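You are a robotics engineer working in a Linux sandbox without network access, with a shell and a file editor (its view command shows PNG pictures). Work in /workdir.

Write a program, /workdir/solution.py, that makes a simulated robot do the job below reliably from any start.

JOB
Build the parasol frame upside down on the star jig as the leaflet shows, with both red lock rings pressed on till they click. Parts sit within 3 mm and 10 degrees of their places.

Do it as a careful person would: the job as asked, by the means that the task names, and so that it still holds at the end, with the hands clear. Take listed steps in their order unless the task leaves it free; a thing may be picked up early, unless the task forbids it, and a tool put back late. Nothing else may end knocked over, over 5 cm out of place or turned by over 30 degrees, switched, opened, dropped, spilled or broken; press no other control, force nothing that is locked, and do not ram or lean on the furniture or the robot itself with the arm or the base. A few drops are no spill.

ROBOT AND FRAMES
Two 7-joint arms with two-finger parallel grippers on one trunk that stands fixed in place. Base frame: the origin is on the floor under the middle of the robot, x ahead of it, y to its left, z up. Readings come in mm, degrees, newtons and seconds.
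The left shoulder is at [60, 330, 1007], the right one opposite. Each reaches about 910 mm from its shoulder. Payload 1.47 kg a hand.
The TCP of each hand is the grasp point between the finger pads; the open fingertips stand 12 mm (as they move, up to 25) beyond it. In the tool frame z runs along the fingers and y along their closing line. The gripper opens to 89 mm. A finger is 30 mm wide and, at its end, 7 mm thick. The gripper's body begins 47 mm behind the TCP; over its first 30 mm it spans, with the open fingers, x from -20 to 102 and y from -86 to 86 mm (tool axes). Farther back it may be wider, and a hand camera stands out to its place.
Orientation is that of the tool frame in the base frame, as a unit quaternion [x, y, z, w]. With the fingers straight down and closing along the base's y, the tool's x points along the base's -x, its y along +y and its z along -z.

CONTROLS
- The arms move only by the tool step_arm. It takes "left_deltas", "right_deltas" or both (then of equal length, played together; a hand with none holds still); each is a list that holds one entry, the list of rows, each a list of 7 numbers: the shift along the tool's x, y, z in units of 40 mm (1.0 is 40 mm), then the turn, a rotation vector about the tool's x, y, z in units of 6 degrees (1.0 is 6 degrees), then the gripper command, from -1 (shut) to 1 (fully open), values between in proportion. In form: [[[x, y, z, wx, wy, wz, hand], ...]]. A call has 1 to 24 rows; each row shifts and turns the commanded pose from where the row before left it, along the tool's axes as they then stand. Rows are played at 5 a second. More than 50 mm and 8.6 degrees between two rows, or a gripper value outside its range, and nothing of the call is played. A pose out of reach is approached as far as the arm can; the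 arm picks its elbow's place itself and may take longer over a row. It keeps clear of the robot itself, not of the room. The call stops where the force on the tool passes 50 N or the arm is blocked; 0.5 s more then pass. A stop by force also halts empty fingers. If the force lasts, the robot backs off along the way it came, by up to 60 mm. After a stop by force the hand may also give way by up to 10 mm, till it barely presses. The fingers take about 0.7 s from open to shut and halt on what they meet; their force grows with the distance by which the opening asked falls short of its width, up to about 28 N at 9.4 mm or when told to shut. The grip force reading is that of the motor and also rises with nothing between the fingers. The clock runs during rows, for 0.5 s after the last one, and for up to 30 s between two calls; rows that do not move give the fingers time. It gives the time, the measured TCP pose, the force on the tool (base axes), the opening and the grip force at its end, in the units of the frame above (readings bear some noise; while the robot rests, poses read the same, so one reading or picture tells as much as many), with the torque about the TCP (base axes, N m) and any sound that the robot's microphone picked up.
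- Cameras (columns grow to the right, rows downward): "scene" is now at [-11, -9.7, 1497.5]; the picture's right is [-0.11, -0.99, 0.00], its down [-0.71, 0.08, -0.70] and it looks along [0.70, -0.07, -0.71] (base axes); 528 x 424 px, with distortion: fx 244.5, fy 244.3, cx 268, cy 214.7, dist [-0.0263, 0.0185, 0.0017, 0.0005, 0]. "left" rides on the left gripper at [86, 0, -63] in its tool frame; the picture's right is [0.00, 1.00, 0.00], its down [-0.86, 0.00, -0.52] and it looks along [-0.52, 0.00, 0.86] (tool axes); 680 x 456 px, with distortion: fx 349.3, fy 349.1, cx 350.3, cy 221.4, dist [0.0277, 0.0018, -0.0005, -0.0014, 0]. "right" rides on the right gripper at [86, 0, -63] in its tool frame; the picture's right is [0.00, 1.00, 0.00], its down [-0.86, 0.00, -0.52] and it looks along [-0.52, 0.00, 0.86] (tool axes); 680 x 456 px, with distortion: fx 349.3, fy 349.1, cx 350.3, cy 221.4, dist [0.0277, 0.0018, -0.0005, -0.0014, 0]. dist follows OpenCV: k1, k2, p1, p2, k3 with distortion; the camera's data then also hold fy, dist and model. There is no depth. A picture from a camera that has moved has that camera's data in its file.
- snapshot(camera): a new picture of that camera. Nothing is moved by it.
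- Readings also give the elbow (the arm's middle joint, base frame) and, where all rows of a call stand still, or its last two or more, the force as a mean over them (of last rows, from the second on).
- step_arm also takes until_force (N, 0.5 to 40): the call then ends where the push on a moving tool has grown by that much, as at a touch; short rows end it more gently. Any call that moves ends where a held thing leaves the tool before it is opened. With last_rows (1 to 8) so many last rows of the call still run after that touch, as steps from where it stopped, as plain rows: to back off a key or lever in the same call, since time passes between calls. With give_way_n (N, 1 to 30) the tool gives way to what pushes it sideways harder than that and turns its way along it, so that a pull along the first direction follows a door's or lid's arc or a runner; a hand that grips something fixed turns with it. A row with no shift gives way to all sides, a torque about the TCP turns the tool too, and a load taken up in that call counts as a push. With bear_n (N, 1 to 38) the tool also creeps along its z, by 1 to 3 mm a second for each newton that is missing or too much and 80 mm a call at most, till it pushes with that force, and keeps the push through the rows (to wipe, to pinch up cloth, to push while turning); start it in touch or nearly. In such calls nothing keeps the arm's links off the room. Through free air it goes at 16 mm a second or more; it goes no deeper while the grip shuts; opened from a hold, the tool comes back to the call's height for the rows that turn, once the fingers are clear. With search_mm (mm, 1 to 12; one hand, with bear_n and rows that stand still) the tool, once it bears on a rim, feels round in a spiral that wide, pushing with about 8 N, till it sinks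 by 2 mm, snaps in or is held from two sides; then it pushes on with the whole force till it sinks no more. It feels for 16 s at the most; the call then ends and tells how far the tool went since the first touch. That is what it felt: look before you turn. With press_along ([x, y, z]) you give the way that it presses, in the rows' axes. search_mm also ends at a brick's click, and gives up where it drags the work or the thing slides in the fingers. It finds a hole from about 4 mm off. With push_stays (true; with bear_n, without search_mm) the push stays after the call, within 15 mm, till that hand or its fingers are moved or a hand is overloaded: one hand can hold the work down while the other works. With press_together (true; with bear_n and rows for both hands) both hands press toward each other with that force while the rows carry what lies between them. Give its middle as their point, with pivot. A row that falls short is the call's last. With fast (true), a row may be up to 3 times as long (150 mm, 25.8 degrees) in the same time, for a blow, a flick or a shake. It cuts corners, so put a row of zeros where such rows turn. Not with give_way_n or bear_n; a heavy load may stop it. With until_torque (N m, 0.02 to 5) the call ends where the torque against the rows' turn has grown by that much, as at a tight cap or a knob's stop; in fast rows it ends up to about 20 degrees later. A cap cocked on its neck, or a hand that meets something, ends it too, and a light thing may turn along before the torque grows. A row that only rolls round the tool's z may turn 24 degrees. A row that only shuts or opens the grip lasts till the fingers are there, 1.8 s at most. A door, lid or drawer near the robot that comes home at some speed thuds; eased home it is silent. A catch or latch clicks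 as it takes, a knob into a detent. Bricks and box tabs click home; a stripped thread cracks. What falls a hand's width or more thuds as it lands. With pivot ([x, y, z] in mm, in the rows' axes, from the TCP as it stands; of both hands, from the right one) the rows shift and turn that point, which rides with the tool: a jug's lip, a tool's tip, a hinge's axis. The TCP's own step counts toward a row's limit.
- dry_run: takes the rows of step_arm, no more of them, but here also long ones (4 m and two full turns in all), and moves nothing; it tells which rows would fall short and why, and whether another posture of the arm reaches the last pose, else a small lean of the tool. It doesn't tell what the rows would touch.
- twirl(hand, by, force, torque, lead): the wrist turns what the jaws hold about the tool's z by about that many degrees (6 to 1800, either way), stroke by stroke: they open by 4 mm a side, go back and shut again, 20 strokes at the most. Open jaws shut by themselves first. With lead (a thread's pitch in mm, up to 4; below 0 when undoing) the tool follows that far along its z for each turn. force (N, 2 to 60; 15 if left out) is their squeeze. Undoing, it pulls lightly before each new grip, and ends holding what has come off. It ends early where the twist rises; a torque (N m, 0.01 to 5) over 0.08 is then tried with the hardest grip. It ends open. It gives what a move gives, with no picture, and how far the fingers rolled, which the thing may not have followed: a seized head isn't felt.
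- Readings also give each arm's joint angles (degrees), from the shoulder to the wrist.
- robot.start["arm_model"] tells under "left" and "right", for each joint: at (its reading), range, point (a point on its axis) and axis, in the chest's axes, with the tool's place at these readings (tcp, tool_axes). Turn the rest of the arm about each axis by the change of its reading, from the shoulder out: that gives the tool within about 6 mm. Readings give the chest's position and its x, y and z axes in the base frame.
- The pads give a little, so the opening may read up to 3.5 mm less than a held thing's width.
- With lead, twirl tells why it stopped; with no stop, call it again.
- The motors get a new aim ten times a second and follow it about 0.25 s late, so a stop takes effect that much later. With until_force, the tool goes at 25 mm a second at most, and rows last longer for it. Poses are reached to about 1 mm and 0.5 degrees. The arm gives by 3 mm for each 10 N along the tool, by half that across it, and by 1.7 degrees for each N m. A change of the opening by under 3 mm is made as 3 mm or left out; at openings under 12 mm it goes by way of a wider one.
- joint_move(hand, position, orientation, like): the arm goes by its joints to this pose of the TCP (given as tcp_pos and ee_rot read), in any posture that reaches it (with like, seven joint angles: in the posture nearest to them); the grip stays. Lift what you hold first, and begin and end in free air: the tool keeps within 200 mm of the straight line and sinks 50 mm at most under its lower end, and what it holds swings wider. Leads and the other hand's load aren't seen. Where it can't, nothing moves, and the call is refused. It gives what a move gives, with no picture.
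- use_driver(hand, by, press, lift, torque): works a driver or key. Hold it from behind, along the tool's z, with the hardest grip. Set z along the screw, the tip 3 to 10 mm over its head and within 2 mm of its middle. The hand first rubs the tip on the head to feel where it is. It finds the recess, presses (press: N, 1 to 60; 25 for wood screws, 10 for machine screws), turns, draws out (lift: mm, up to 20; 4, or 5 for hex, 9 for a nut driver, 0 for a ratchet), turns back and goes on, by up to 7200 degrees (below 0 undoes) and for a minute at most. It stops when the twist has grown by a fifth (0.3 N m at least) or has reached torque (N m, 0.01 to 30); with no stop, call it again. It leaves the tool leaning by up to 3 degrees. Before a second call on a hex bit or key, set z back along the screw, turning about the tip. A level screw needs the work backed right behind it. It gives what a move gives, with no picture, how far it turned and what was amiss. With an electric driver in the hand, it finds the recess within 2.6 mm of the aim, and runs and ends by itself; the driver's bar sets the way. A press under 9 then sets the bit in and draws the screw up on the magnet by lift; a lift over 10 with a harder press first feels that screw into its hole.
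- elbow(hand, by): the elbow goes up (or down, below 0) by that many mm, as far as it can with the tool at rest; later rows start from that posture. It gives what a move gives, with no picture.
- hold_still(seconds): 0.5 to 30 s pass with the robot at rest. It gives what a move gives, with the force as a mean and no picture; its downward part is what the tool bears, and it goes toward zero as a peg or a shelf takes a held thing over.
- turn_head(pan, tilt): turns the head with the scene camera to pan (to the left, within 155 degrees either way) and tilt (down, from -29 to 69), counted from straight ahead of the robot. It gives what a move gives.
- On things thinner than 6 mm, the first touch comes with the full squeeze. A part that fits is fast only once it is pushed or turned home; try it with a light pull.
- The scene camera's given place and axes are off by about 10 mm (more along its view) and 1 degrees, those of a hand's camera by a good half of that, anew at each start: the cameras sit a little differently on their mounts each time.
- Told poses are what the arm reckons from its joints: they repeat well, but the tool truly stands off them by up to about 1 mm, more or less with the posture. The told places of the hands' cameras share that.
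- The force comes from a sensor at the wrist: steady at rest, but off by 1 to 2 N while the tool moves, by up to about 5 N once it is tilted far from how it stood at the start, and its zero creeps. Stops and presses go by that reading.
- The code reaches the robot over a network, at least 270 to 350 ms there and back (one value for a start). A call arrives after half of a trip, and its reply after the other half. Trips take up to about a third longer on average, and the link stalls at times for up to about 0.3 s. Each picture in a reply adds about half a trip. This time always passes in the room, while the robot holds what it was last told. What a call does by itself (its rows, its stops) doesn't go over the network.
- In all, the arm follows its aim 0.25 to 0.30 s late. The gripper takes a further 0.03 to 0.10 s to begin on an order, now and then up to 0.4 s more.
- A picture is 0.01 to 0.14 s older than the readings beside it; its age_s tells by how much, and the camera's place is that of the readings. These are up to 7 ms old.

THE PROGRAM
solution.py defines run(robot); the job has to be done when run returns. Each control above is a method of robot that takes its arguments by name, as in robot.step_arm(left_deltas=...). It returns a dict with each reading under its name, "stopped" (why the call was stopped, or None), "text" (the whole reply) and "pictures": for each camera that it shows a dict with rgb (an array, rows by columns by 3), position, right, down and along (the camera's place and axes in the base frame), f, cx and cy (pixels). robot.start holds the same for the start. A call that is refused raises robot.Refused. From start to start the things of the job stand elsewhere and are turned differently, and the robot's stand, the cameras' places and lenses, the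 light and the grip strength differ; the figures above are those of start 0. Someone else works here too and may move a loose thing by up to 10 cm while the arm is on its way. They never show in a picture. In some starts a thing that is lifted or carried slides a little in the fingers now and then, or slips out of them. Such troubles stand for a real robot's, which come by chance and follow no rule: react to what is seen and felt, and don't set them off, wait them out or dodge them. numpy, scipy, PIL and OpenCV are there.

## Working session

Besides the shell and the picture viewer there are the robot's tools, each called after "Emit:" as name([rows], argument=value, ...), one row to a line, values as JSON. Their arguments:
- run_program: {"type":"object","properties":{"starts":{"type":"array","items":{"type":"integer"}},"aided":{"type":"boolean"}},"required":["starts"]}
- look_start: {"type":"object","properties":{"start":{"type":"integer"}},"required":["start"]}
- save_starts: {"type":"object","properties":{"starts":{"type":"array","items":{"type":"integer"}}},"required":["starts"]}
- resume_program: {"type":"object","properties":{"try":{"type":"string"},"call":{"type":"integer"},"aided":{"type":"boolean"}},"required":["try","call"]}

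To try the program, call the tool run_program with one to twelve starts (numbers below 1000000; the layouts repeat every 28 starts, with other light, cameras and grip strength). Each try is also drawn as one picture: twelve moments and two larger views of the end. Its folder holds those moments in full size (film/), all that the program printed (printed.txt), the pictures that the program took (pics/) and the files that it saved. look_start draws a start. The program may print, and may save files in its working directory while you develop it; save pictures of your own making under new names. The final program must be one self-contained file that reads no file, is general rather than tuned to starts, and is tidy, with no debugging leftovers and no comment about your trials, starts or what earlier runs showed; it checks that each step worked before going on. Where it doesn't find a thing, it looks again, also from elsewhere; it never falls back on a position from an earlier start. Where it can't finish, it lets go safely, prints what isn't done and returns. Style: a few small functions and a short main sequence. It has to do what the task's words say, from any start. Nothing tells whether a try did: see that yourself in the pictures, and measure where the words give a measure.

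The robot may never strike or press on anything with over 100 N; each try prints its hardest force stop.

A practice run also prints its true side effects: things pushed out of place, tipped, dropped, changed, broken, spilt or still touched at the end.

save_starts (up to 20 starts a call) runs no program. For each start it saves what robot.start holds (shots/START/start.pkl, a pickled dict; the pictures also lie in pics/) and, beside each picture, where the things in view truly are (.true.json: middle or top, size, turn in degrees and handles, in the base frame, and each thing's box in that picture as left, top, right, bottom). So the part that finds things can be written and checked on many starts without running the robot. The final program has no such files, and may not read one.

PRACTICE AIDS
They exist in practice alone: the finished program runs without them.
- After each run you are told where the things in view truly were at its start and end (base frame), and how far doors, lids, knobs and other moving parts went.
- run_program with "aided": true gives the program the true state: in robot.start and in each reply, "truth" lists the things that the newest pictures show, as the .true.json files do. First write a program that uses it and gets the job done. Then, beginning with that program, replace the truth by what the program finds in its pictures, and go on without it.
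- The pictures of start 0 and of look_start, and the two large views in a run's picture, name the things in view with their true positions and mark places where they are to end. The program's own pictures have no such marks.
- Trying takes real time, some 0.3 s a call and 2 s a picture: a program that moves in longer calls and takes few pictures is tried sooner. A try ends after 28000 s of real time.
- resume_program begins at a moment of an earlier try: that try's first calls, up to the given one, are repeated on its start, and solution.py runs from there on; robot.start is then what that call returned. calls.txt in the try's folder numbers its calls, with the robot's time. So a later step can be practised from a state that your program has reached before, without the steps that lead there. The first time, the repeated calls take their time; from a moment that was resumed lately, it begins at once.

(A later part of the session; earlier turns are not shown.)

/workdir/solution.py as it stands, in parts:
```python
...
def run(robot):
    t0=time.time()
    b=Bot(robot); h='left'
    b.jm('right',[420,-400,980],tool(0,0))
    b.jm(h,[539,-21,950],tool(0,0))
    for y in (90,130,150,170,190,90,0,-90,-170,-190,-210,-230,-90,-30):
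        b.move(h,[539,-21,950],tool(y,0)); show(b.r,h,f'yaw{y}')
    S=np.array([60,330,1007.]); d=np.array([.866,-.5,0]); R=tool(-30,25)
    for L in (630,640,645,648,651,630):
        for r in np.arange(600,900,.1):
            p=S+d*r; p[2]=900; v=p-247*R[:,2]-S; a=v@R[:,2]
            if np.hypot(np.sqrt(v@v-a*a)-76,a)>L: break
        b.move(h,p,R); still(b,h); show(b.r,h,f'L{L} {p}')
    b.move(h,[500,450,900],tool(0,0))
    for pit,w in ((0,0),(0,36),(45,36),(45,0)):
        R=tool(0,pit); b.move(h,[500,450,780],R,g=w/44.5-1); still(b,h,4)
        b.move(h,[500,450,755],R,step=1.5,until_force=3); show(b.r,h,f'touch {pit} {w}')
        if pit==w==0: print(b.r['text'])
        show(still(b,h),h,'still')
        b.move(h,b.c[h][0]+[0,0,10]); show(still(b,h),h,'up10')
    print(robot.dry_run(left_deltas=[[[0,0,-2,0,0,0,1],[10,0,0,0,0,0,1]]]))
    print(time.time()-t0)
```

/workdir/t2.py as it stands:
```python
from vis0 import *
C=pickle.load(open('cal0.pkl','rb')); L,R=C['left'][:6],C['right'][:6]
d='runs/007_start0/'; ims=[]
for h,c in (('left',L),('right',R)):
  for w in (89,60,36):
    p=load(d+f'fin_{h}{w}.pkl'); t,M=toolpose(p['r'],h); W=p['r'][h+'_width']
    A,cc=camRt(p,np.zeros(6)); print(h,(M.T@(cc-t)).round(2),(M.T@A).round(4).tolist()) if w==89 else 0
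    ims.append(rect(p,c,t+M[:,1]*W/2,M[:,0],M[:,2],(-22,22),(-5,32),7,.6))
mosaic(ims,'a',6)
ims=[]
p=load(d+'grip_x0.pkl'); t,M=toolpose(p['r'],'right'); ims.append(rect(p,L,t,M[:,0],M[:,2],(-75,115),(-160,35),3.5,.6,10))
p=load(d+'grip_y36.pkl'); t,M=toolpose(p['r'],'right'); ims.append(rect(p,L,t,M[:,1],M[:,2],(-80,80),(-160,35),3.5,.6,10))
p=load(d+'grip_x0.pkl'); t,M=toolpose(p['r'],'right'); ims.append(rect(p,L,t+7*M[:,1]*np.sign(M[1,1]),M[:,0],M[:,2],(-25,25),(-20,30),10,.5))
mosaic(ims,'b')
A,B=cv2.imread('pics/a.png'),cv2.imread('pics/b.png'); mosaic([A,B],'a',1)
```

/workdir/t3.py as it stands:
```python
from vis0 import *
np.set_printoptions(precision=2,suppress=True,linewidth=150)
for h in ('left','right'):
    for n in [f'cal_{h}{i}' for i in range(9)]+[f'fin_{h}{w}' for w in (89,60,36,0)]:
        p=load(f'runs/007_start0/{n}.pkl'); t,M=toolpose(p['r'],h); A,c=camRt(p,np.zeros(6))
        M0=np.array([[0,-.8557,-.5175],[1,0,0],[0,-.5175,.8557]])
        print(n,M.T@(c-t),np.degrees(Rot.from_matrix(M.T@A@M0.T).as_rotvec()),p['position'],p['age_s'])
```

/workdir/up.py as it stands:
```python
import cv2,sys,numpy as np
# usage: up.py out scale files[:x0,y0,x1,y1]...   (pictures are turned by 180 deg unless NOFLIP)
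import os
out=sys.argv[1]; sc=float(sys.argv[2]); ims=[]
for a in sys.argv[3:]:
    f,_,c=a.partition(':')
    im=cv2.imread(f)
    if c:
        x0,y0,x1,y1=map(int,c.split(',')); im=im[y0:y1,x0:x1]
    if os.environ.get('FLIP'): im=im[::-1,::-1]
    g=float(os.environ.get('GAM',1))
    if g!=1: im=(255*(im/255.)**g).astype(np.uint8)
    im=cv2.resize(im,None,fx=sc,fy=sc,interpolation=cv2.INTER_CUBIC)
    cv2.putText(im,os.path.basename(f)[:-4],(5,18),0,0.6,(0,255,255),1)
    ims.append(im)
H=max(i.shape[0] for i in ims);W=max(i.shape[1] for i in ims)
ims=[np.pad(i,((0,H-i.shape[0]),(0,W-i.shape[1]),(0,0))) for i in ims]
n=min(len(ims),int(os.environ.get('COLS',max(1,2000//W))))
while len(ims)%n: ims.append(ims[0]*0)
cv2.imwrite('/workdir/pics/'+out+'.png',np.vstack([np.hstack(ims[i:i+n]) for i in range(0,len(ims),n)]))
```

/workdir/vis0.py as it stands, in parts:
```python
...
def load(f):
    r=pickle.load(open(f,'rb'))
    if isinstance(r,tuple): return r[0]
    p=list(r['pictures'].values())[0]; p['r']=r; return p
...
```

View /workdir/pics/a.png

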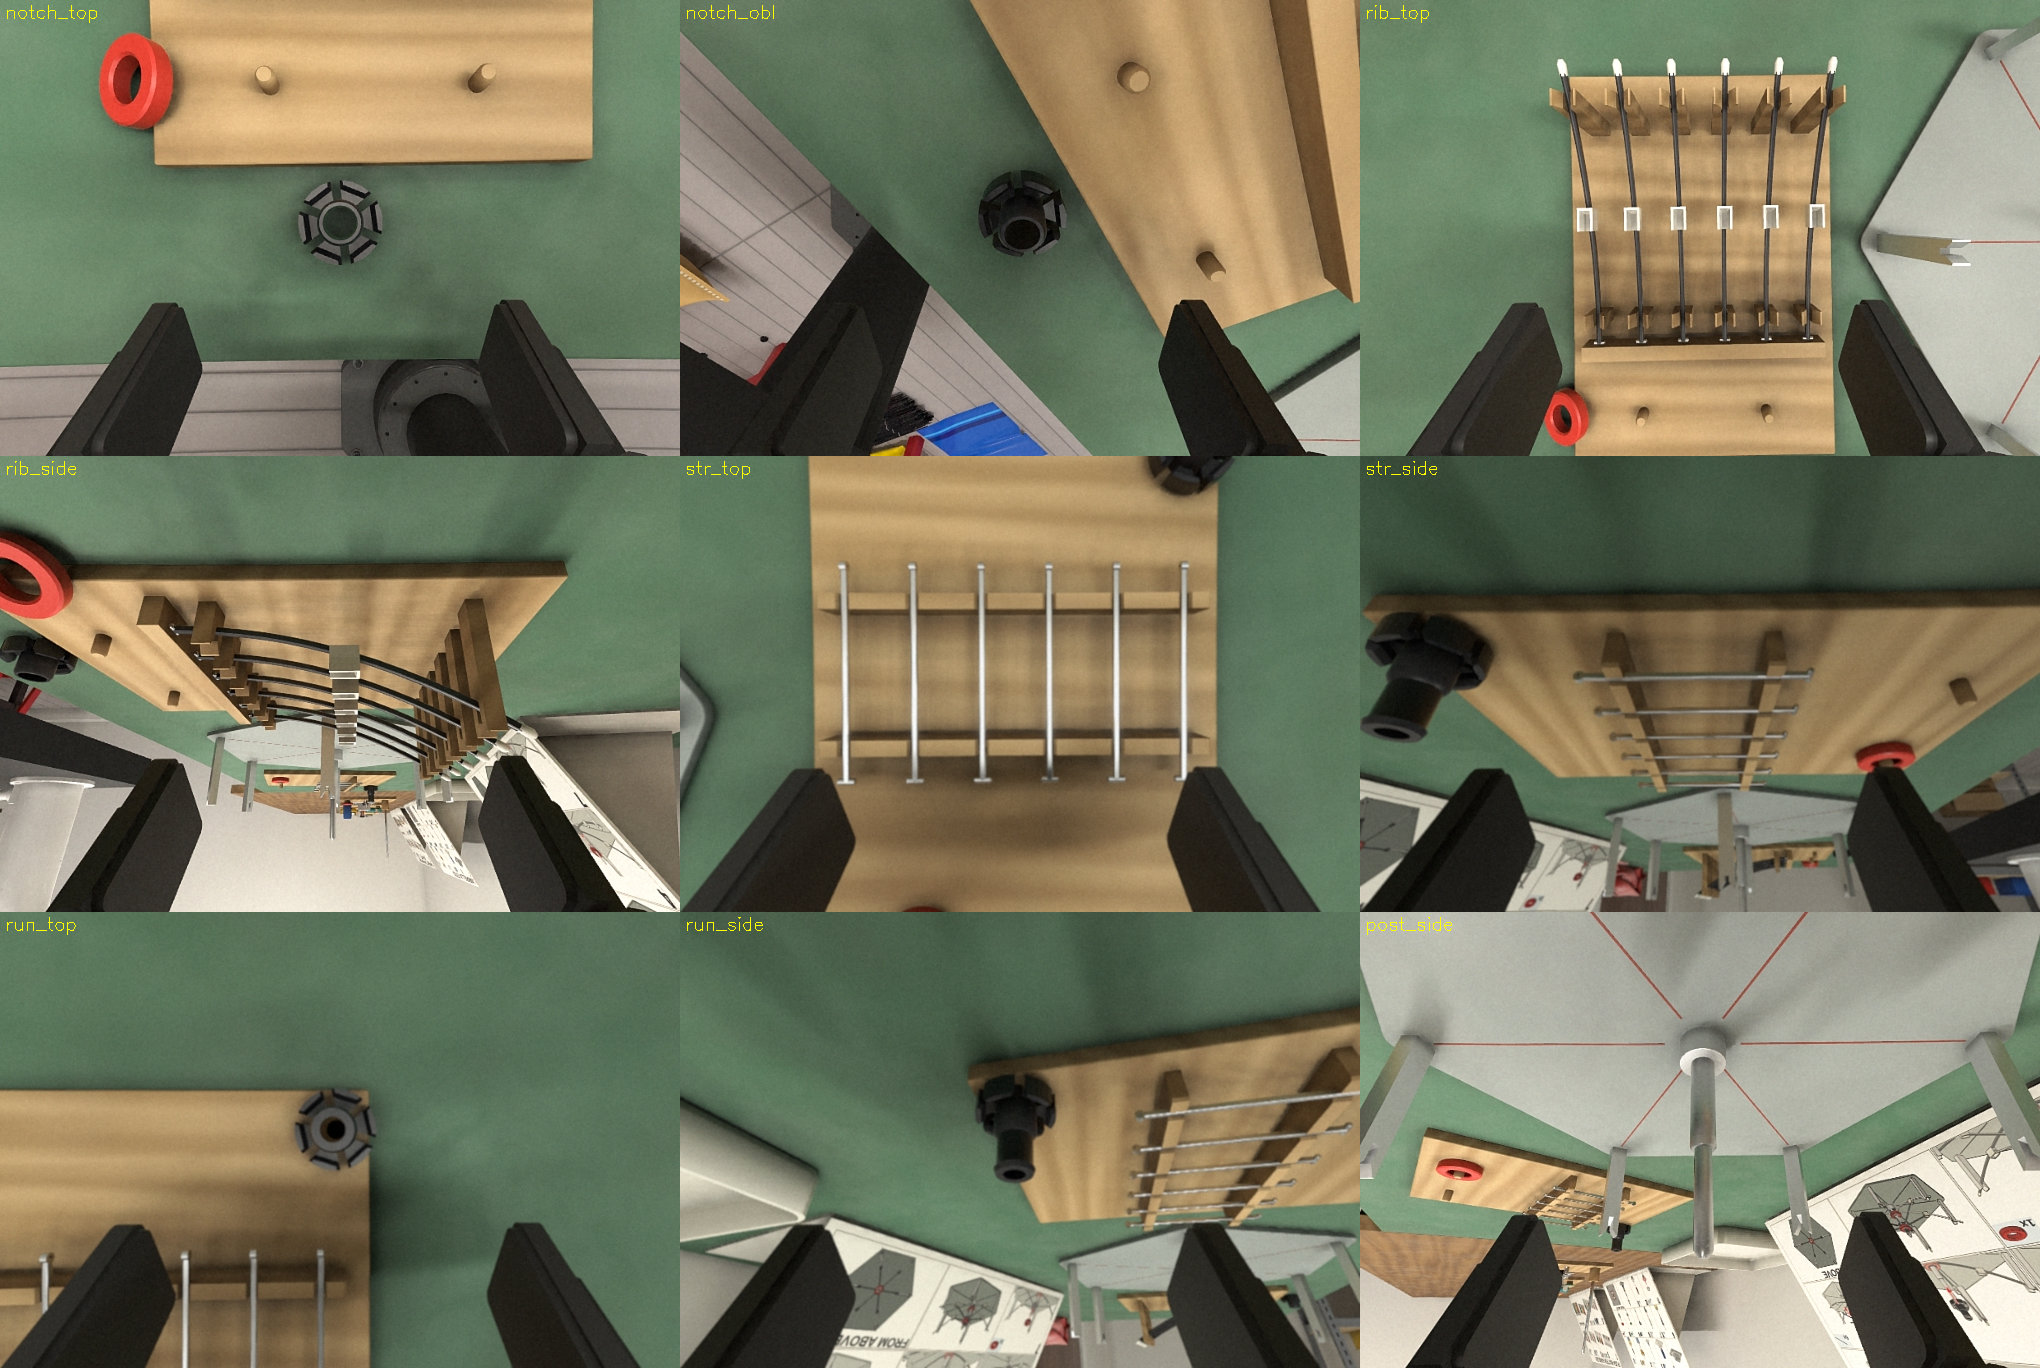

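View /workdir/pics/leaf0.png

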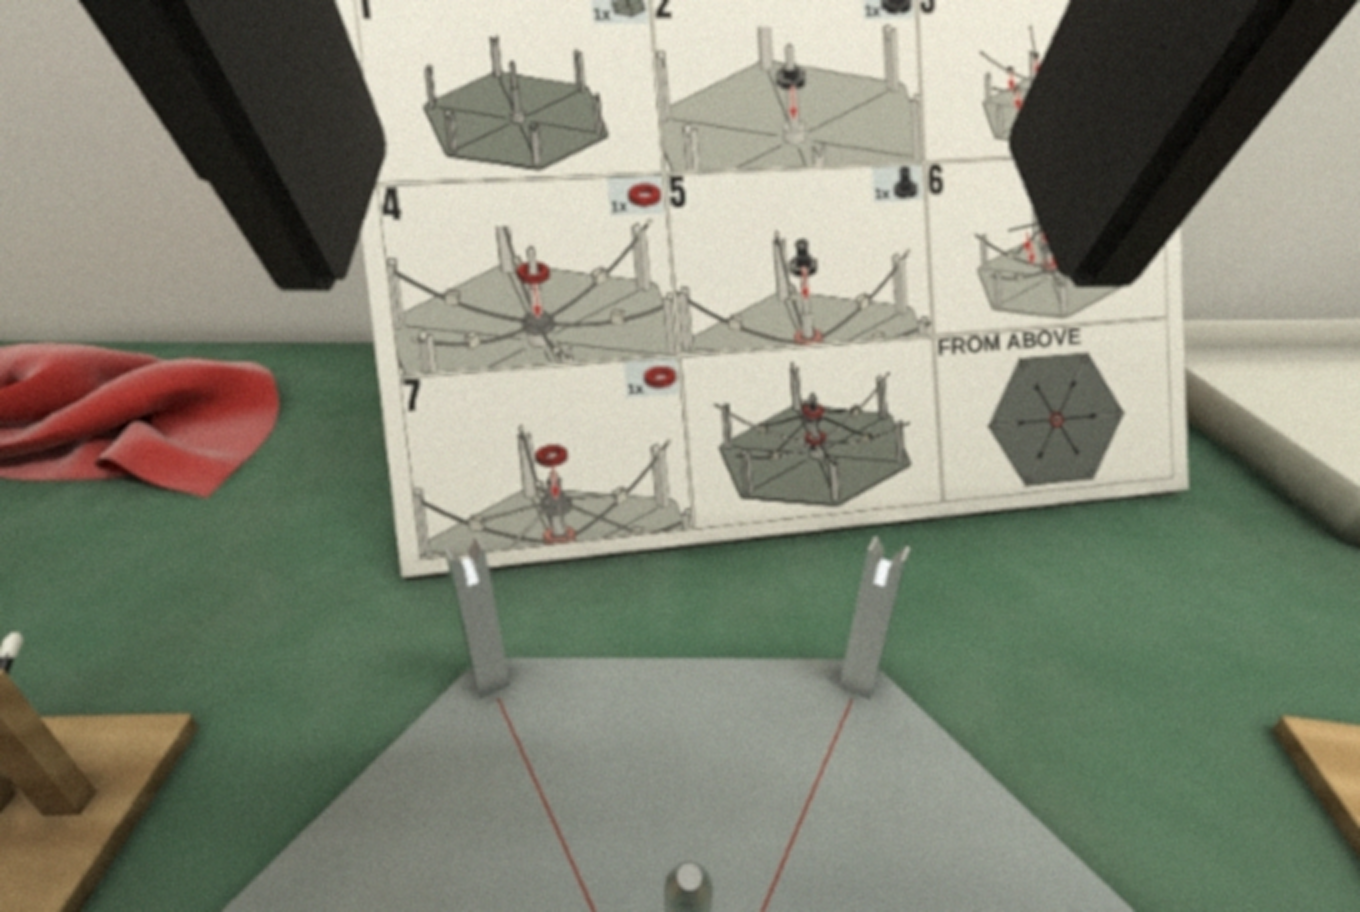

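```bash
cd /workdir && mkdir -p old && mv t2.py t3.py old/ && head -5 runs/008_start0/calls.txt | cut -c1-250; ls runs/008_start0/pics | head -4; cat runs/008_start0/pics/*left.json | head -c 700; echo; COLS=3 GAM=.5 python3 up.py a 1 runs/007_start0/{fin_left0,fin_left20,fin_left36,grip_y0,grip_x0,grip_x36}.png; python3 -c "
import pickle
d=pickle.load(open('shots/0/start.pkl','rb')); print(list(d)); print({k:v for k,v in d['pictures']['left'].items() if k!='rgb'})"
```

```text
1 2.5 s joint_move
2 4.1 s step_arm
3 5.4 s step_arm
4 5.7 s snapshot
5 8.4 s step_arm
000_left.json
000_left.png
000_right.json
000_right.png
{"position": [359.3, 673.0, 1078.1], "right": [-0.0008, 1.0, 0.0], "down": [0.855, 0.0006, 0.5186], "along": [0.5186, 0.0003, -0.855], "f": 349.3, "cx": 350.3, "cy": 221.4, "fy": 349.1, "dist": [0.0277, 0.0018, -0.0005, -0.0014, 0], "model": "radial", "age_s": 0.051}{"position": [452.5, 213.0, 885.8], "right": [0.0013, -1.0, 0.001], "down": [-1.0, -0.0013, -0.0003], "along": [0.0003, -0.001, -1.0], "f": 349.3, "cx": 350.3, "cy": 221.4, "fy": 349.1, "dist": [0.0277, 0.0018, -0.0005, -0.0014, 0], "model": "radial", "age_s": 0.022}{"position": [484.6, 271.5, 861.6], "right": [0.8658, -0.5003, 0.0025], "down": [-0.4302, -0.742, 0.5143], "along": [-0.2554, -0.4464, -0.8576], "f": 349.3, "cx": 350
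['stopped', 'text', 'clock', 'left_tcp_pos', 'left_ee_rot', 'left_ft_force', 'left_torque', 'left_width', 'left_finger_force', 'left_joint angles', 'left_elbow', 'right_tcp_pos', 'right_ee_rot', 'right_ft_force', 'right_torque', 'right_width', 'right_finger_force', 'right_joint angles', 'right_elbow', 'chest position', 'chest axes', 'head pan, tilt', 'pictures', 'arm_model']
{'position': array([ 359.3,  673. , 1078.1]), 'right': array([-8.e-04,  1.e+00,  0.e+00]), 'down': array([8.550e-01, 6.000e-04, 5.186e-01]), 'along': array([ 5.186e-01,  3.000e-04, -8.550e-01]), 'f': 349.3, 'cx': 350.3, 'cy': 221.4, 'fy': 349.1, 'dist': array([ 0.0277,  0.0018, -0.0005, -0.0014,  0.    ]), 'model': 'radial', 'age_s': 0.051}
```

View /workdir/pics/a.png

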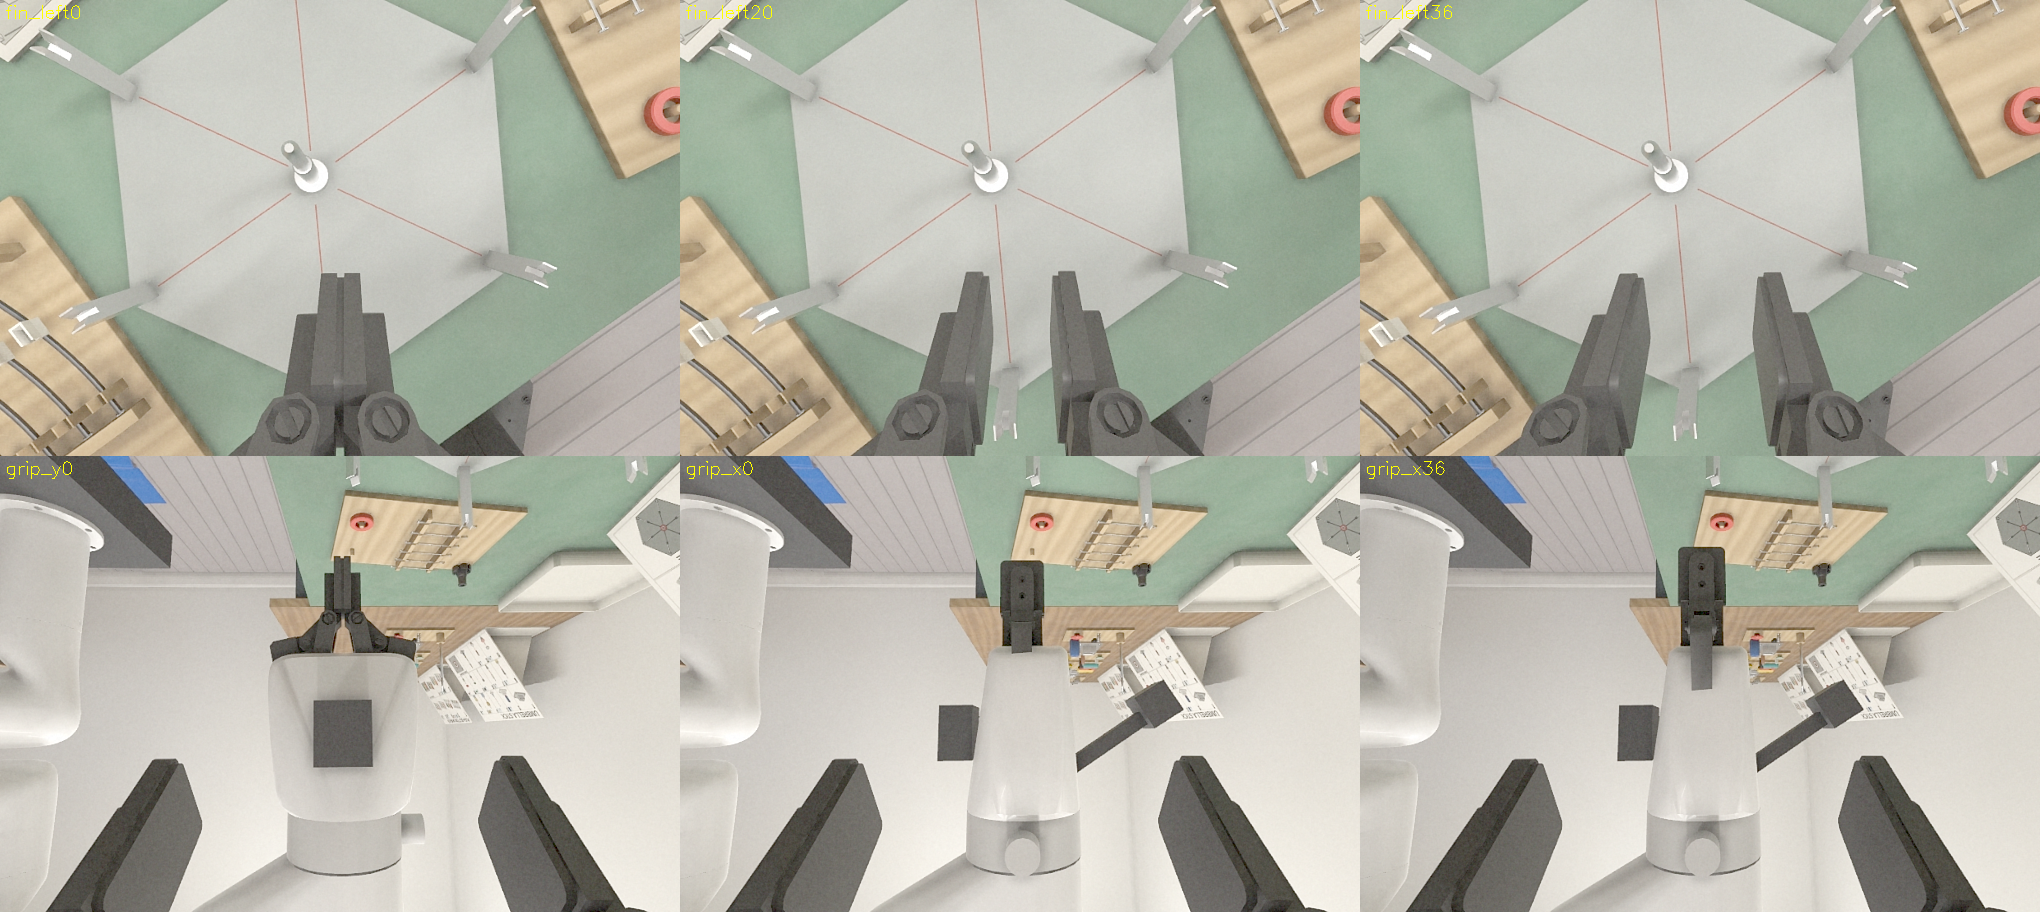

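```bash
mkdir -p /workdir/src && cd /workdir && cat > src/a_base.py <<'EOF'
"""Builds the parasol frame upside down on the star jig.

Lengths are in mm and angles in degrees. A pose is a 4 x 4 matrix in the base frame.
"""
import itertools

import cv2
import numpy as np
from scipy.optimize import least_squares
from scipy.spatial.transform import Rotation

SHOULDERS = {"left": np.array([60, 330, 1007.0]), "right": np.array([60, -330, 1007.0])}
STRETCH = 642                   # the farthest that the wrist gets from the shoulder
OPEN = 89                       # the widest opening of the fingers
CLEAR = 925                     # height of the TCP at which a hand clears the work
X, Y, Z = np.eye(3)


class Trouble(Exception):
    """A step did not work."""


# ---------------------------------------------------------------- poses

def shift(*by):
    pose = np.eye(4)
    pose[:3, 3] = np.hstack(by)
    return pose


def turn(vector):
    pose = np.eye(4)
    pose[:3, :3] = cv2.Rodrigues(np.radians(vector, dtype=float))[0]
    return pose


def nudge(six):
    """A shift and a rotation vector as one pose."""
    return shift(six[:3]) @ turn(six[3:])


def inv(pose):
    return np.linalg.inv(pose)


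def carry(pose, points):
    return np.asarray(points, float) @ pose[:3, :3].T + pose[:3, 3]


def place_of(pose):
    return pose[:3, 3].copy()


def rotation_of(pose):
    return Rotation.from_matrix(pose[:3, :3]).as_rotvec(degrees=True)


def length(vector):
    return np.linalg.norm(vector, axis=-1)


def unit(vector):
    return vector / (length(vector)[..., None] + 1e-9)


def bearing(vector):
    return np.degrees(np.arctan2(vector[1], vector[0]))


def heading(yaw):
    return np.stack([np.cos(np.radians(yaw)), np.sin(np.radians(yaw)), 0 * yaw], -1)


def wrap(angle, period=360):
    return (angle + period / 2) % period - period / 2


def tilt_of(pose):
    return np.degrees(np.arccos(np.clip(pose[2, 2], -1, 1)))


def hand(yaw, pitch=0, roll=0):
    """The tool with its camera's side towards yaw, and its fingers leaning that way by pitch."""
    return turn(Z * yaw) @ turn(Y * -pitch) @ turn(X * (roll + 180))


def lean_and_yaw(pose):
    """Splits a tool's pose so that it is turn(lean) @ hand(yaw)."""
    axis = np.cross(-Z, pose[:3, 2])
    lean = unit(axis) * (180 - tilt_of(pose))
    return lean, bearing((turn(-lean) @ pose)[:, 0])


# ---------------------------------------------------------------- pictures

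def finger_tip(opening):
    """How far the fingertips stand beyond the TCP."""
    return np.interp(opening, [36, 60, OPEN], [24.4, 20, 11.5])


def blur(image, sigma):
    return cv2.GaussianBlur(image, (0, 0), sigma)


class View:
    """A picture from a hand's camera, in colours relative to the jig's plate."""

    def __init__(self, picture, arm):
        self.told = shift(picture["position"])
        axes = np.column_stack([picture["right"], picture["down"], picture["along"]])
        self.told[:3, :3] = Rotation.from_matrix(axes).as_matrix()
        self.camera = self.told @ arm.mount
        self.focus = np.array([picture["f"], picture["fy"]])
        self.centre = np.array([picture["cx"], picture["cy"]])
        self.lens = picture["dist"]
        self.tool = arm.pose
        self.rgb = (picture["rgb"] / arm.white).astype(np.float32)
        self.free = np.ones(self.rgb.shape[:2], np.uint8)
        tip, half = finger_tip(arm.opening), arm.opening / 2
        outline = [(-0.7, tip), (8, tip), (14.5, tip - 8), (-0.7, -35), (27, -35)]
        for side in (-1, 1):
            self.hide(carry(self.tool, [(x, side * (half + y), z + 0.7) for x in (-16, 16) for y, z in outline]))

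    def pixels(self, points, camera=None):
        seen = carry(inv(self.camera if camera is None else camera), points)
        x, y = np.moveaxis(np.clip(seen[..., :2] / np.maximum(seen[..., 2:], 1), -3, 3), -1, 0)
        k1, k2, p1, p2, k3 = self.lens
        r2 = x * x + y * y
        k = 1 + r2 * (k1 + r2 * (k2 + r2 * k3))
        bent = [x * k + 2 * p1 * x * y + p2 * (r2 + 2 * x * x), y * k + 2 * p2 * x * y + p1 * (r2 + 2 * y * y)]
        return np.stack(bent, -1) * self.focus + self.centre

    def hide(self, corners):
        """Leaves out the part of the picture that a convex body covers."""
        cv2.fillConvexPoly(self.free, cv2.convexHull(np.rint(self.pixels(corners)).astype(np.int32)), 0)

    def colours(self, pixels):
        """The colours at a table of pixels; NaN where nothing is seen."""
        pixels = pixels.astype(np.float32)
        rgb = cv2.remap(self.rgb, pixels, None, cv2.INTER_LINEAR, borderMode=cv2.BORDER_REPLICATE)
        rgb[cv2.remap(self.free, pixels, None, cv2.INTER_NEAREST) == 0] = np.nan
        return rgb

    def plan(self, middle, half, step):
        """The picture laid on the level square about middle, and the place of each of its cells."""
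        ticks = np.arange(-half, half + step / 2, step)
        places = middle + ticks[:, None, None] * Y + ticks[None, :, None] * X
        return self.colours(self.pixels(places)), places


def brightness(rgb):
    return rgb.mean(-1)


def redness(rgb):
    return (rgb[..., 0] - rgb[..., 1]) / (brightness(rgb) + 0.06)


def greenness(rgb):
    return (rgb[..., 1] - (rgb[..., 0] + rgb[..., 2]) / 2) / (brightness(rgb) + 0.06)


def warmth(rgb):
    return (rgb[..., 0] - rgb[..., 2]) / (brightness(rgb) + 0.06)


def purple(rgb):
    """Red and blue together: high on the grey plate, low on the green table."""
    return (rgb[..., 0] + rgb[..., 2]) / 2


# ---------------------------------------------------------------- arms

class Arm:
    """One arm with its gripper and camera. aim is the pose that it was last told."""

    def __init__(self, robot, side):
        self.robot, self.side, self.shoulder = robot, side, SHOULDERS[side]
        self.outward = np.sign(self.shoulder[1])
        self.mount, self.white = np.eye(4), np.full(3, 170.0)
        self.read(robot.start)
        self.aim, self.grip, self.heard = self.pose, OPEN, ""

    def read(self, reply):
        self.pose = shift(reply[self.side + "_tcp_pos"])
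        self.pose[:3, :3] = Rotation.from_quat(reply[self.side + "_ee_rot"]).as_matrix()
        self.opening = reply[self.side + "_width"]
        self.force = np.array(reply[self.side + "_ft_force"])
        self.wrist = reply[self.side + "_joint angles"][6]

    def azimuth(self, place):
        return bearing(place - self.shoulder)

    def stretch(self, pose):
        """How far from the shoulder the wrist has to be for this pose."""
        arm = carry(pose, -247 * Z) - self.shoulder
        along = arm @ pose[:3, 2]
        return np.hypot(length(arm - along * pose[:3, 2]) - 76, along)

    def rows(self, poses):
        steps = [inv(a) @ b for a, b in zip([self.aim] + poses, poses)]
        return [[*map(float, np.r_[place_of(s) / 40, rotation_of(s) / 6, 2 * self.grip / OPEN - 1])] for s in steps]

    def play(self, poses, **options):
        """Goes through the poses. Returns whether it got to the last one."""
        for first in range(0, len(poses), 24):
            batch = poses[first:first + 24]
            reply = self.robot.step_arm(**{self.side + "_deltas": [self.rows(batch)]}, **options)
            self.read(reply)
            self.heard += reply["text"]
            miss = inv(self.pose) @ batch[-1]
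            if reply["stopped"] or length(place_of(miss)) > 8 or length(rotation_of(miss)) > 3:
                self.aim = self.pose
                return False
            self.aim = batch[-1]
        return True

    def route(self, goal, step=45):
        """Poses on the straight way to the goal, with a turn that keeps the wrist within its range."""
        (lean, yaw), (new_lean, new_yaw) = lean_and_yaw(self.aim), lean_and_yaw(goal)
        start, end = place_of(self.aim), place_of(goal)
        spin = wrap(new_yaw - yaw)
        if abs(spin) > 30:
            yaw_by_wrist = self.azimuth(start) + self.outward * self.wrist
            yaw = yaw_by_wrist + wrap(yaw - yaw_by_wrist)
            spin = self.azimuth(end) + wrap(new_yaw - self.azimuth(end)) - yaw
        count = max(length(end - start) / step, np.hypot(spin, length(new_lean - lean)) / 7)
        shares = np.cumsum([0.5] + [1] * int(count) + [0.6, 0.2, 0])
        return [shift(start + s * (end - start)) @ turn(lean + s * (new_lean - lean)) @ hand(yaw + s * spin)
                for s in shares / shares[-1]]

    def go(self, goal, step=45):
        if not self.play(self.route(goal, step)):
            raise Trouble(f"the {self.side} arm did not get to {place_of(goal).round()}")

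    def look(self):
        return View(self.robot.snapshot(camera=self.side)["pictures"][self.side], self)

    def viewpoint(self, target, distance, twist=0, lean=31):
        """A pose in reach with the camera aimed at the target; lean 31 without twist looks straight down."""
        azimuth = self.azimuth(target)
        for more in range(0, 40, 4):
            pose = turn(heading(azimuth - 90) * (lean + more)) @ hand(azimuth + twist)
            pose = shift(target) @ pose @ shift(-np.array([86, 0, -63]) - distance * np.array([-0.518, 0, 0.856]))
            if self.stretch(pose) < STRETCH - 15:
                return pose
        raise Trouble(f"the {self.side} camera cannot get to see {target.round()}")

    def look_at(self, target, distance, twist=0, lean=31):
        self.go(self.viewpoint(target, distance, twist, lean))
        return self.look()

    def park(self):
        self.go(shift(400, 500 * self.outward, 1020) @ hand(0))


# ---------------------------------------------------------------- fitting lines and edges

class Marks:
    """Points on a line or an edge of a model.

    The shade, a function of the colours, is higher on a line of this width than beside it;
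    without a width it falls along `across`, over an edge.
    """

    def __init__(self, points, along, across, shade, least, width=0, run=1.5):
        self.points, self.along, self.across = (a.reshape(-1, 3) for a in np.broadcast_arrays(points, along, across))
        self.shade, self.least, self.width, self.run = shade, least, width, run

    def seek(self, view, pose, reach):
        """Finds the marks within reach of where the pose puts them: (points, pixels, normals per mm)."""
        at, along, across = (view.pixels(carry(pose, self.points + d)) for d in (0, self.along, self.across))
        along, across = along - at, across - at
        normal = unit(along)[:, ::-1] * [1, -1]
        normal *= np.where((normal * across).sum(1) < 0, -1, 1)[:, None]
        scale = view.focus[0] / length(carry(pose, self.points) - place_of(view.camera))
        wing = np.hypot(0.9 * self.width * scale, 2.5) if self.width else np.full(len(at), 1.3)
        ticks = np.linspace(-1, 1, 2 * int(2 * reach * np.median(scale)) + 9)
        offsets = ticks * reach * scale[:, None]

        def shade_at(by):
            spots = at[:, None] + normal[:, None] * (offsets + by[:, None])[..., None]
            return self.shade(np.mean([view.colours(spots + k * self.run * along[:, None]) for k in (-1, -0.3, 0.3, 1)], 0))

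        before, after = shade_at(-wing), shade_at(wing)
        if self.width:
            middle = (shade_at(-wing / 4) + shade_at(wing / 4)) / 2
            score = middle - np.maximum(before, after)
        else:
            score = before - after
        score = np.nan_to_num(score, nan=-9)
        top = score.argmax(1)[:, None]
        peak = np.take_along_axis(score, top, 1)
        near = abs(offsets - np.take_along_axis(offsets, top, 1)) < wing[:, None] + 0.5
        weight = np.clip(score - peak / 2, 0, None) * near + 1e-9
        found = at + normal * ((weight * offsets).sum(1) / weight.sum(1))[:, None]
        good = (peak[:, 0] > self.least) & ~(near & (score == -9)).any(1) & (abs(ticks[top[:, 0]]) < 1)
        return self.points[good], found[good], (normal / scale[:, None])[good]


def misses(view, pose, sighting, camera=None):
    """How far, in mm, the pose puts marks from where they were seen."""
    points, pixels, normals = sighting
    return ((view.pixels(carry(pose, points), camera) - pixels) * normals).sum(1)


def sight(view, pose, marks, reach):
    return [np.concatenate(column) for column in zip(*(m.seek(view, pose, reach) for m in marks))]


def fit_marks(views, marks, pose, doubt, reaches):
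    """The pose that puts the marks where the views show them; doubt is how far each of its six numbers may be off."""
    six, doubt = np.zeros(6), np.array(doubt, float)
    for reach in reaches:
        seen = [(view, sight(view, pose @ nudge(six * doubt), marks, reach)) for view in views]

        def errors(x):
            return np.concatenate([misses(view, pose @ nudge(x * doubt), s) for view, s in seen] + [0.1 * x])

        six = least_squares(errors, six, loss="soft_l1" if reach > 3 else "cauchy", f_scale=0.3, max_nfev=15).x
    return pose @ nudge(six * doubt)


def agreeing(view, pose, marks, within=0.7):
    """How many of the marks are seen where the pose puts them."""
    return int((abs(misses(view, pose, sight(view, pose, marks, 2.5))) < within).sum())


# ---------------------------------------------------------------- the jig

# The jig's frame lies in the middle of its plate's top, with x along a red line.
TABLE, BOARD = -5.6, 3.4        # heights in that frame
SPOKES = heading(60.0 * np.arange(6))[:, None]
SIDES = heading(30 + 60.0 * np.arange(6))[:, None]
RED_LINES = Marks(SPOKES * np.arange(28, 130, 5)[:, None], SPOKES, np.cross(Z, SPOKES), redness, 0.05, width=1)
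PLATE_EDGES = Marks(140.2 * SIDES + np.cross(Z, SIDES) * np.arange(-55, 56, 10)[:, None],
                    np.cross(Z, SIDES), SIDES, purple, 0.08)


def hexagon(yaw, step):
    """+1 on the plate and -1 on a band about it."""
    ticks = np.arange(-190, 191, step)
    cells = ticks[:, None, None] * Y + ticks[None, :, None] * X
    out = (cells @ heading(yaw + 30 + 60.0 * np.arange(6)).T).max(-1)
    inside, band = (out < 138) & (out > 100), (out > 142) & (out < 162)
    return (inside / inside.sum() - band / band.sum()).astype(np.float32)


def spot_jig(view, level):
    """The jig's rough pose, from the grey hexagon on the green table."""
    rgb, places = view.plan(np.r_[view.camera[:2, 3], level], 480, 4)
    grey = np.clip(2 - 8 * np.hypot(greenness(rgb), warmth(rgb) / 2), -1, 1)
    grey = np.nan_to_num(np.minimum(grey, 8 * brightness(rgb) - 3).clip(-1, 1))
    scores = np.array([cv2.filter2D(grey, -1, hexagon(yaw, 4), borderType=cv2.BORDER_CONSTANT) for yaw in range(0, 60, 3)])
    best = np.unravel_index(scores.argmax(), scores.shape)
    if scores[best] > 0.9:
        return shift(places[best[1:]]) @ turn(Z * 3 * best[0])


def find_jig(arm):
    for x, y in ((560, 0), (560, 200), (560, -200), (400, 0), (700, 0)):
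        jig = spot_jig(arm.look_at(np.array([x, y, 745.0]), 430), 745)
        if jig is not None:
            return jig
    raise Trouble("the jig was not found")


def calibrate(arm, jig):
    """Finds how the camera truly sits on the hand, and the jig's pose, from several looks at the jig."""
    views = [arm.look_at(place_of(jig), *how) for how in ((290, -75, 12), (240, -10, 55), (300, 0, 8), (290, 75, 12))]
    plate = carry(jig, SIDES * np.arange(40, 120, 10)[:, None])
    white = np.nanmedian([view.colours(view.pixels(plate)) for view in views], axis=(0, 1, 2))
    for view in views:
        view.rgb /= white
    x = np.zeros(12)
    doubt = np.array([5, 5, 8, 1, 1, 1, 20, 20, 10, 0.1, 0.1, 5])
    for reach in (24, 12, 5, 2):
        seen = [(view, sight(view, jig @ nudge(x[6:]), [RED_LINES, PLATE_EDGES], reach)) for view in views]

        def errors(x):
            return np.concatenate([misses(v, jig @ nudge(x[6:]), s, v.told @ nudge(x[:6])) for v, s in seen] + [0.3 * x / doubt])

        fit = least_squares(errors, x, loss="soft_l1" if reach > 5 else "cauchy", f_scale=0.4, max_nfev=30)
        x = fit.x
        for view in views:
            view.camera = view.told @ nudge(x[:6])
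    if (abs(fit.fun) < 0.6).sum() < 250:
        raise Trouble(f"the {arm.side} camera does not see the jig's lines well enough")
    arm.mount, arm.white = nudge(x[:6]), arm.white * white
    return jig @ nudge(x[6:])
EOF
cat > build.sh <<'EOF'
#!/bin/bash
cd /workdir; python3 - <<'P'
import glob
open('sol.py','w').write('\n\n'.join(open(f).read() for f in sorted(glob.glob('src/[a-z]_*.py'))))
P
EOF
chmod +x build.sh; ./build.sh
cat > dev.py <<'EOF'
"""dev helpers: recording robot, view loading, drawing"""
import sys,pickle,os,time,glob,json
sys.path.insert(0,'/workdir')
import numpy as np, cv2
import sol
from sol import *
np.set_printoptions(precision=2,suppress=True,linewidth=170)
LOG=[]
def log(*a):
    with open('log.txt','a') as f: print(*a,file=f)
class Rec:
    """wraps robot; logs calls"""
    Refused=None
    def __init__(s,robot): s._r=robot; s.start=robot.start; s.Refused=robot.Refused; s.n=0; s.truth=None; s.last=robot.start; s.npic=0
    def __getattr__(s,name):
        f=getattr(s._r,name)
        def g(**kw):
            r=f(**kw); s.n+=1
            if r.get('truth'): s.truth=r['truth']
            if name not in('snapshot','dry_run'):
                s.last=r
                h='left' if ('left_deltas' in kw or kw.get('hand')=='left') else 'right'
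                rows=kw.get(h+'_deltas',[[]])[0]
                snd=[l for l in r['text'].split('\n') if 'sound' in l.lower() or 'click' in l.lower() or 'thud' in l.lower()]
                log(f"#{s.n} {name} {h} n={len(rows)}",{k:v for k,v in kw.items() if 'deltas' not in k} or '',f"t={r['clock']}",r[h+'_tcp_pos'],'F',r[h+'_ft_force'],'w',r[h+'_width'],'gf',r[h+'_finger_force'],'j7',r[h+'_joint angles'][6],r['stopped'] or '',snd or '')
            return r
        return g
_look=Arm.look
def look(self):
    r=self.robot.snapshot(camera=self.side); pic=r['pictures'][self.side]
    v=View(pic,self); n=self.robot.npic; self.robot.npic+=1; v.n=n
    tag=getattr(self.robot,'tag','')
    cv2.imwrite(f'v{n:03d}.png',pic['rgb'][:,:,::-1])
    pickle.dump(dict(pic={k:x for k,x in pic.items() if k!='rgb'},side=self.side,mount=self.mount,white=self.white,pose=self.pose,opening=self.opening,truth=r.get('truth'),tag=tag,call=self.robot.n,jig=getattr(self,'jig',None)),open(f'v{n:03d}.pkl','wb'))
    log(f"#{self.robot.n} look v{n:03d} {self.side} {tag}")
    return v
Arm.look=look
class A: pass
def load(f,mount=None,white=None):
    f=f[:-4] if f.endswith(('.pkl','.png')) else f
    d=pickle.load(open(f+'.pkl','rb')); a=A(); a.__dict__.update(d)
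    if mount is not None: a.mount=mount
    if white is not None: a.white=white
    pic=dict(d['pic']); pic['rgb']=cv2.imread(f+'.png')[:,:,::-1]
    v=View(pic,a); v.d=d; v.raw=pic['rgb']; v.name=f; return v
def views(run,tag=None):
    out=[]
    for f in sorted(glob.glob(run+'/v[0-9]*.pkl')):
        d=pickle.load(open(f,'rb'))
        if tag is None or d['tag'].startswith(tag): out.append(load(f))
    return out
def bgr(rgb,gain=170,gam=.75): return (255*np.clip(np.nan_to_num(rgb[:,:,::-1],nan=.0)*gain/255,0,1)**gam).astype(np.uint8).copy()
def crop(v,P,half=50,sc=3,pts=(),text=''):
    c=np.rint(v.pixels(np.array(P,float))).astype(int); M=np.float32([[sc,0,sc*(half-c[0])],[0,sc,sc*(half-c[1])]])
    im=cv2.warpAffine(bgr(v.rgb),M,(int(2*half*sc),int(2*half*sc)),flags=cv2.INTER_CUBIC)
    for p,col in pts:
        for q in np.reshape(p,(-1,2)): cv2.circle(im,tuple(np.rint((q@M[:,:2].T+M[:,2])*8).astype(int)),6,col,-1,cv2.LINE_AA,3)
    cv2.putText(im,text,(3,13),0,.42,(0,255,255),1); return im
def mosaic(ims,out='a',n=None):
    ims=[i if i.ndim==3 else cv2.cvtColor(i,cv2.COLOR_GRAY2BGR) for i in ims]
    n=n or max(1,1900//ims[0].shape[1]); rows=[]
    for i in range(0,len(ims),n):
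        H=max(a.shape[0] for a in ims[i:i+n]); rows.append(np.hstack([np.pad(a,((0,H-a.shape[0]+2),(0,2),(0,0))) for a in ims[i:i+n]]))
    W=max(r.shape[1] for r in rows)
    cv2.imwrite('/workdir/pics/'+out+'.png',np.vstack([np.pad(r,((0,0),(0,W-r.shape[1]),(0,0))) for r in rows]))
def six(T): return np.r_[place_of(T),rotation_of(T)]
def things(truth,name):
    t=truth['things'] if isinstance(truth,dict) else truth
    return [x for x in t if name in x['name']]
EOF
python3 - <<'EOF'
import sys; sys.path.insert(0,'/workdir')
from dev import *
import vis0
# offline test of calibrate on the old pictures
for h in('left','right'):
    rs=[pickle.load(open(f'/workdir/runs/007_start0/cal_{h}{i}.pkl','rb')) for i in range(9)]
    class R: start=rs[0]
    a=Arm(R,h)
    it=iter(rs[1::2]+rs[::2])
    def la(*x):
        r=next(it); a.read(r); return View(r['pictures'][h],a)
    a.look_at=la
    t=time.time()
    a.read(rs[0]); j=spot_jig(View(rs[0]['pictures'][h],a),745); print(None if j is None else six(j),time.time()-t)
    j=calibrate(a,shift(622,-58,745)@turn(Z*32)); print(h,six(a.mount),six(j),a.white,time.time()-t)
EOF
```

```text
None 0.08629775047302246
left [ 2.39  0.2  -0.26 -0.21  0.6   0.45] [614.67 -64.63 746.1   -0.03  -0.05  29.9 ] [166.71 167.87 156.39] 0.33498501777648926
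None 0.07585716247558594
right [ 4.87  0.1  13.48 -0.34  0.4   0.21] [615.85 -65.   745.74  -0.07  -0.16  29.89] [137.76 141.14 131.87] 0.326068639755249
```

```bash
cd /workdir && cat > solution.py <<'EOF'
import sys; sys.path.insert(0,'/workdir')
from dev import *
def run(robot):
    R=Rec(robot); L,Rt=Arm(R,'left'),Arm(R,'right')
    Rt.park(); R.tag='over'
    jig=find_jig(L); log('coarse',six(jig))
    for a in (L,Rt):
        R.tag='cal'; jig=calibrate(a,jig); a.jig=jig
        print(a.side,six(a.mount),six(jig),a.white)
        J=place_of(jig)
        R.tag='zone'; a.look_at(J+[-50,320*a.outward,0],380)
        tr=R.truth; log(tr)
        for t in things(tr,'notch' if a is L else 'runner')+[x for x in things(tr,'ring') if (x['centre'][1]-J[1])*a.outward>0]:
            for k,how in enumerate(((210,-35,15),(190,0,42))):
                R.tag=f"near{k} {t['name']}"
                try: a.look_at(np.array(t['centre']),*how)
                except Trouble as e: print(e)
        t=things(tr,'rib' if a is L else 'stretcher')
        if t:
            R.tag='rack'; a.look_at(np.mean([x['centre'] for x in t],0),240)
        a.park()
EOF
```

```text
(no output)
```

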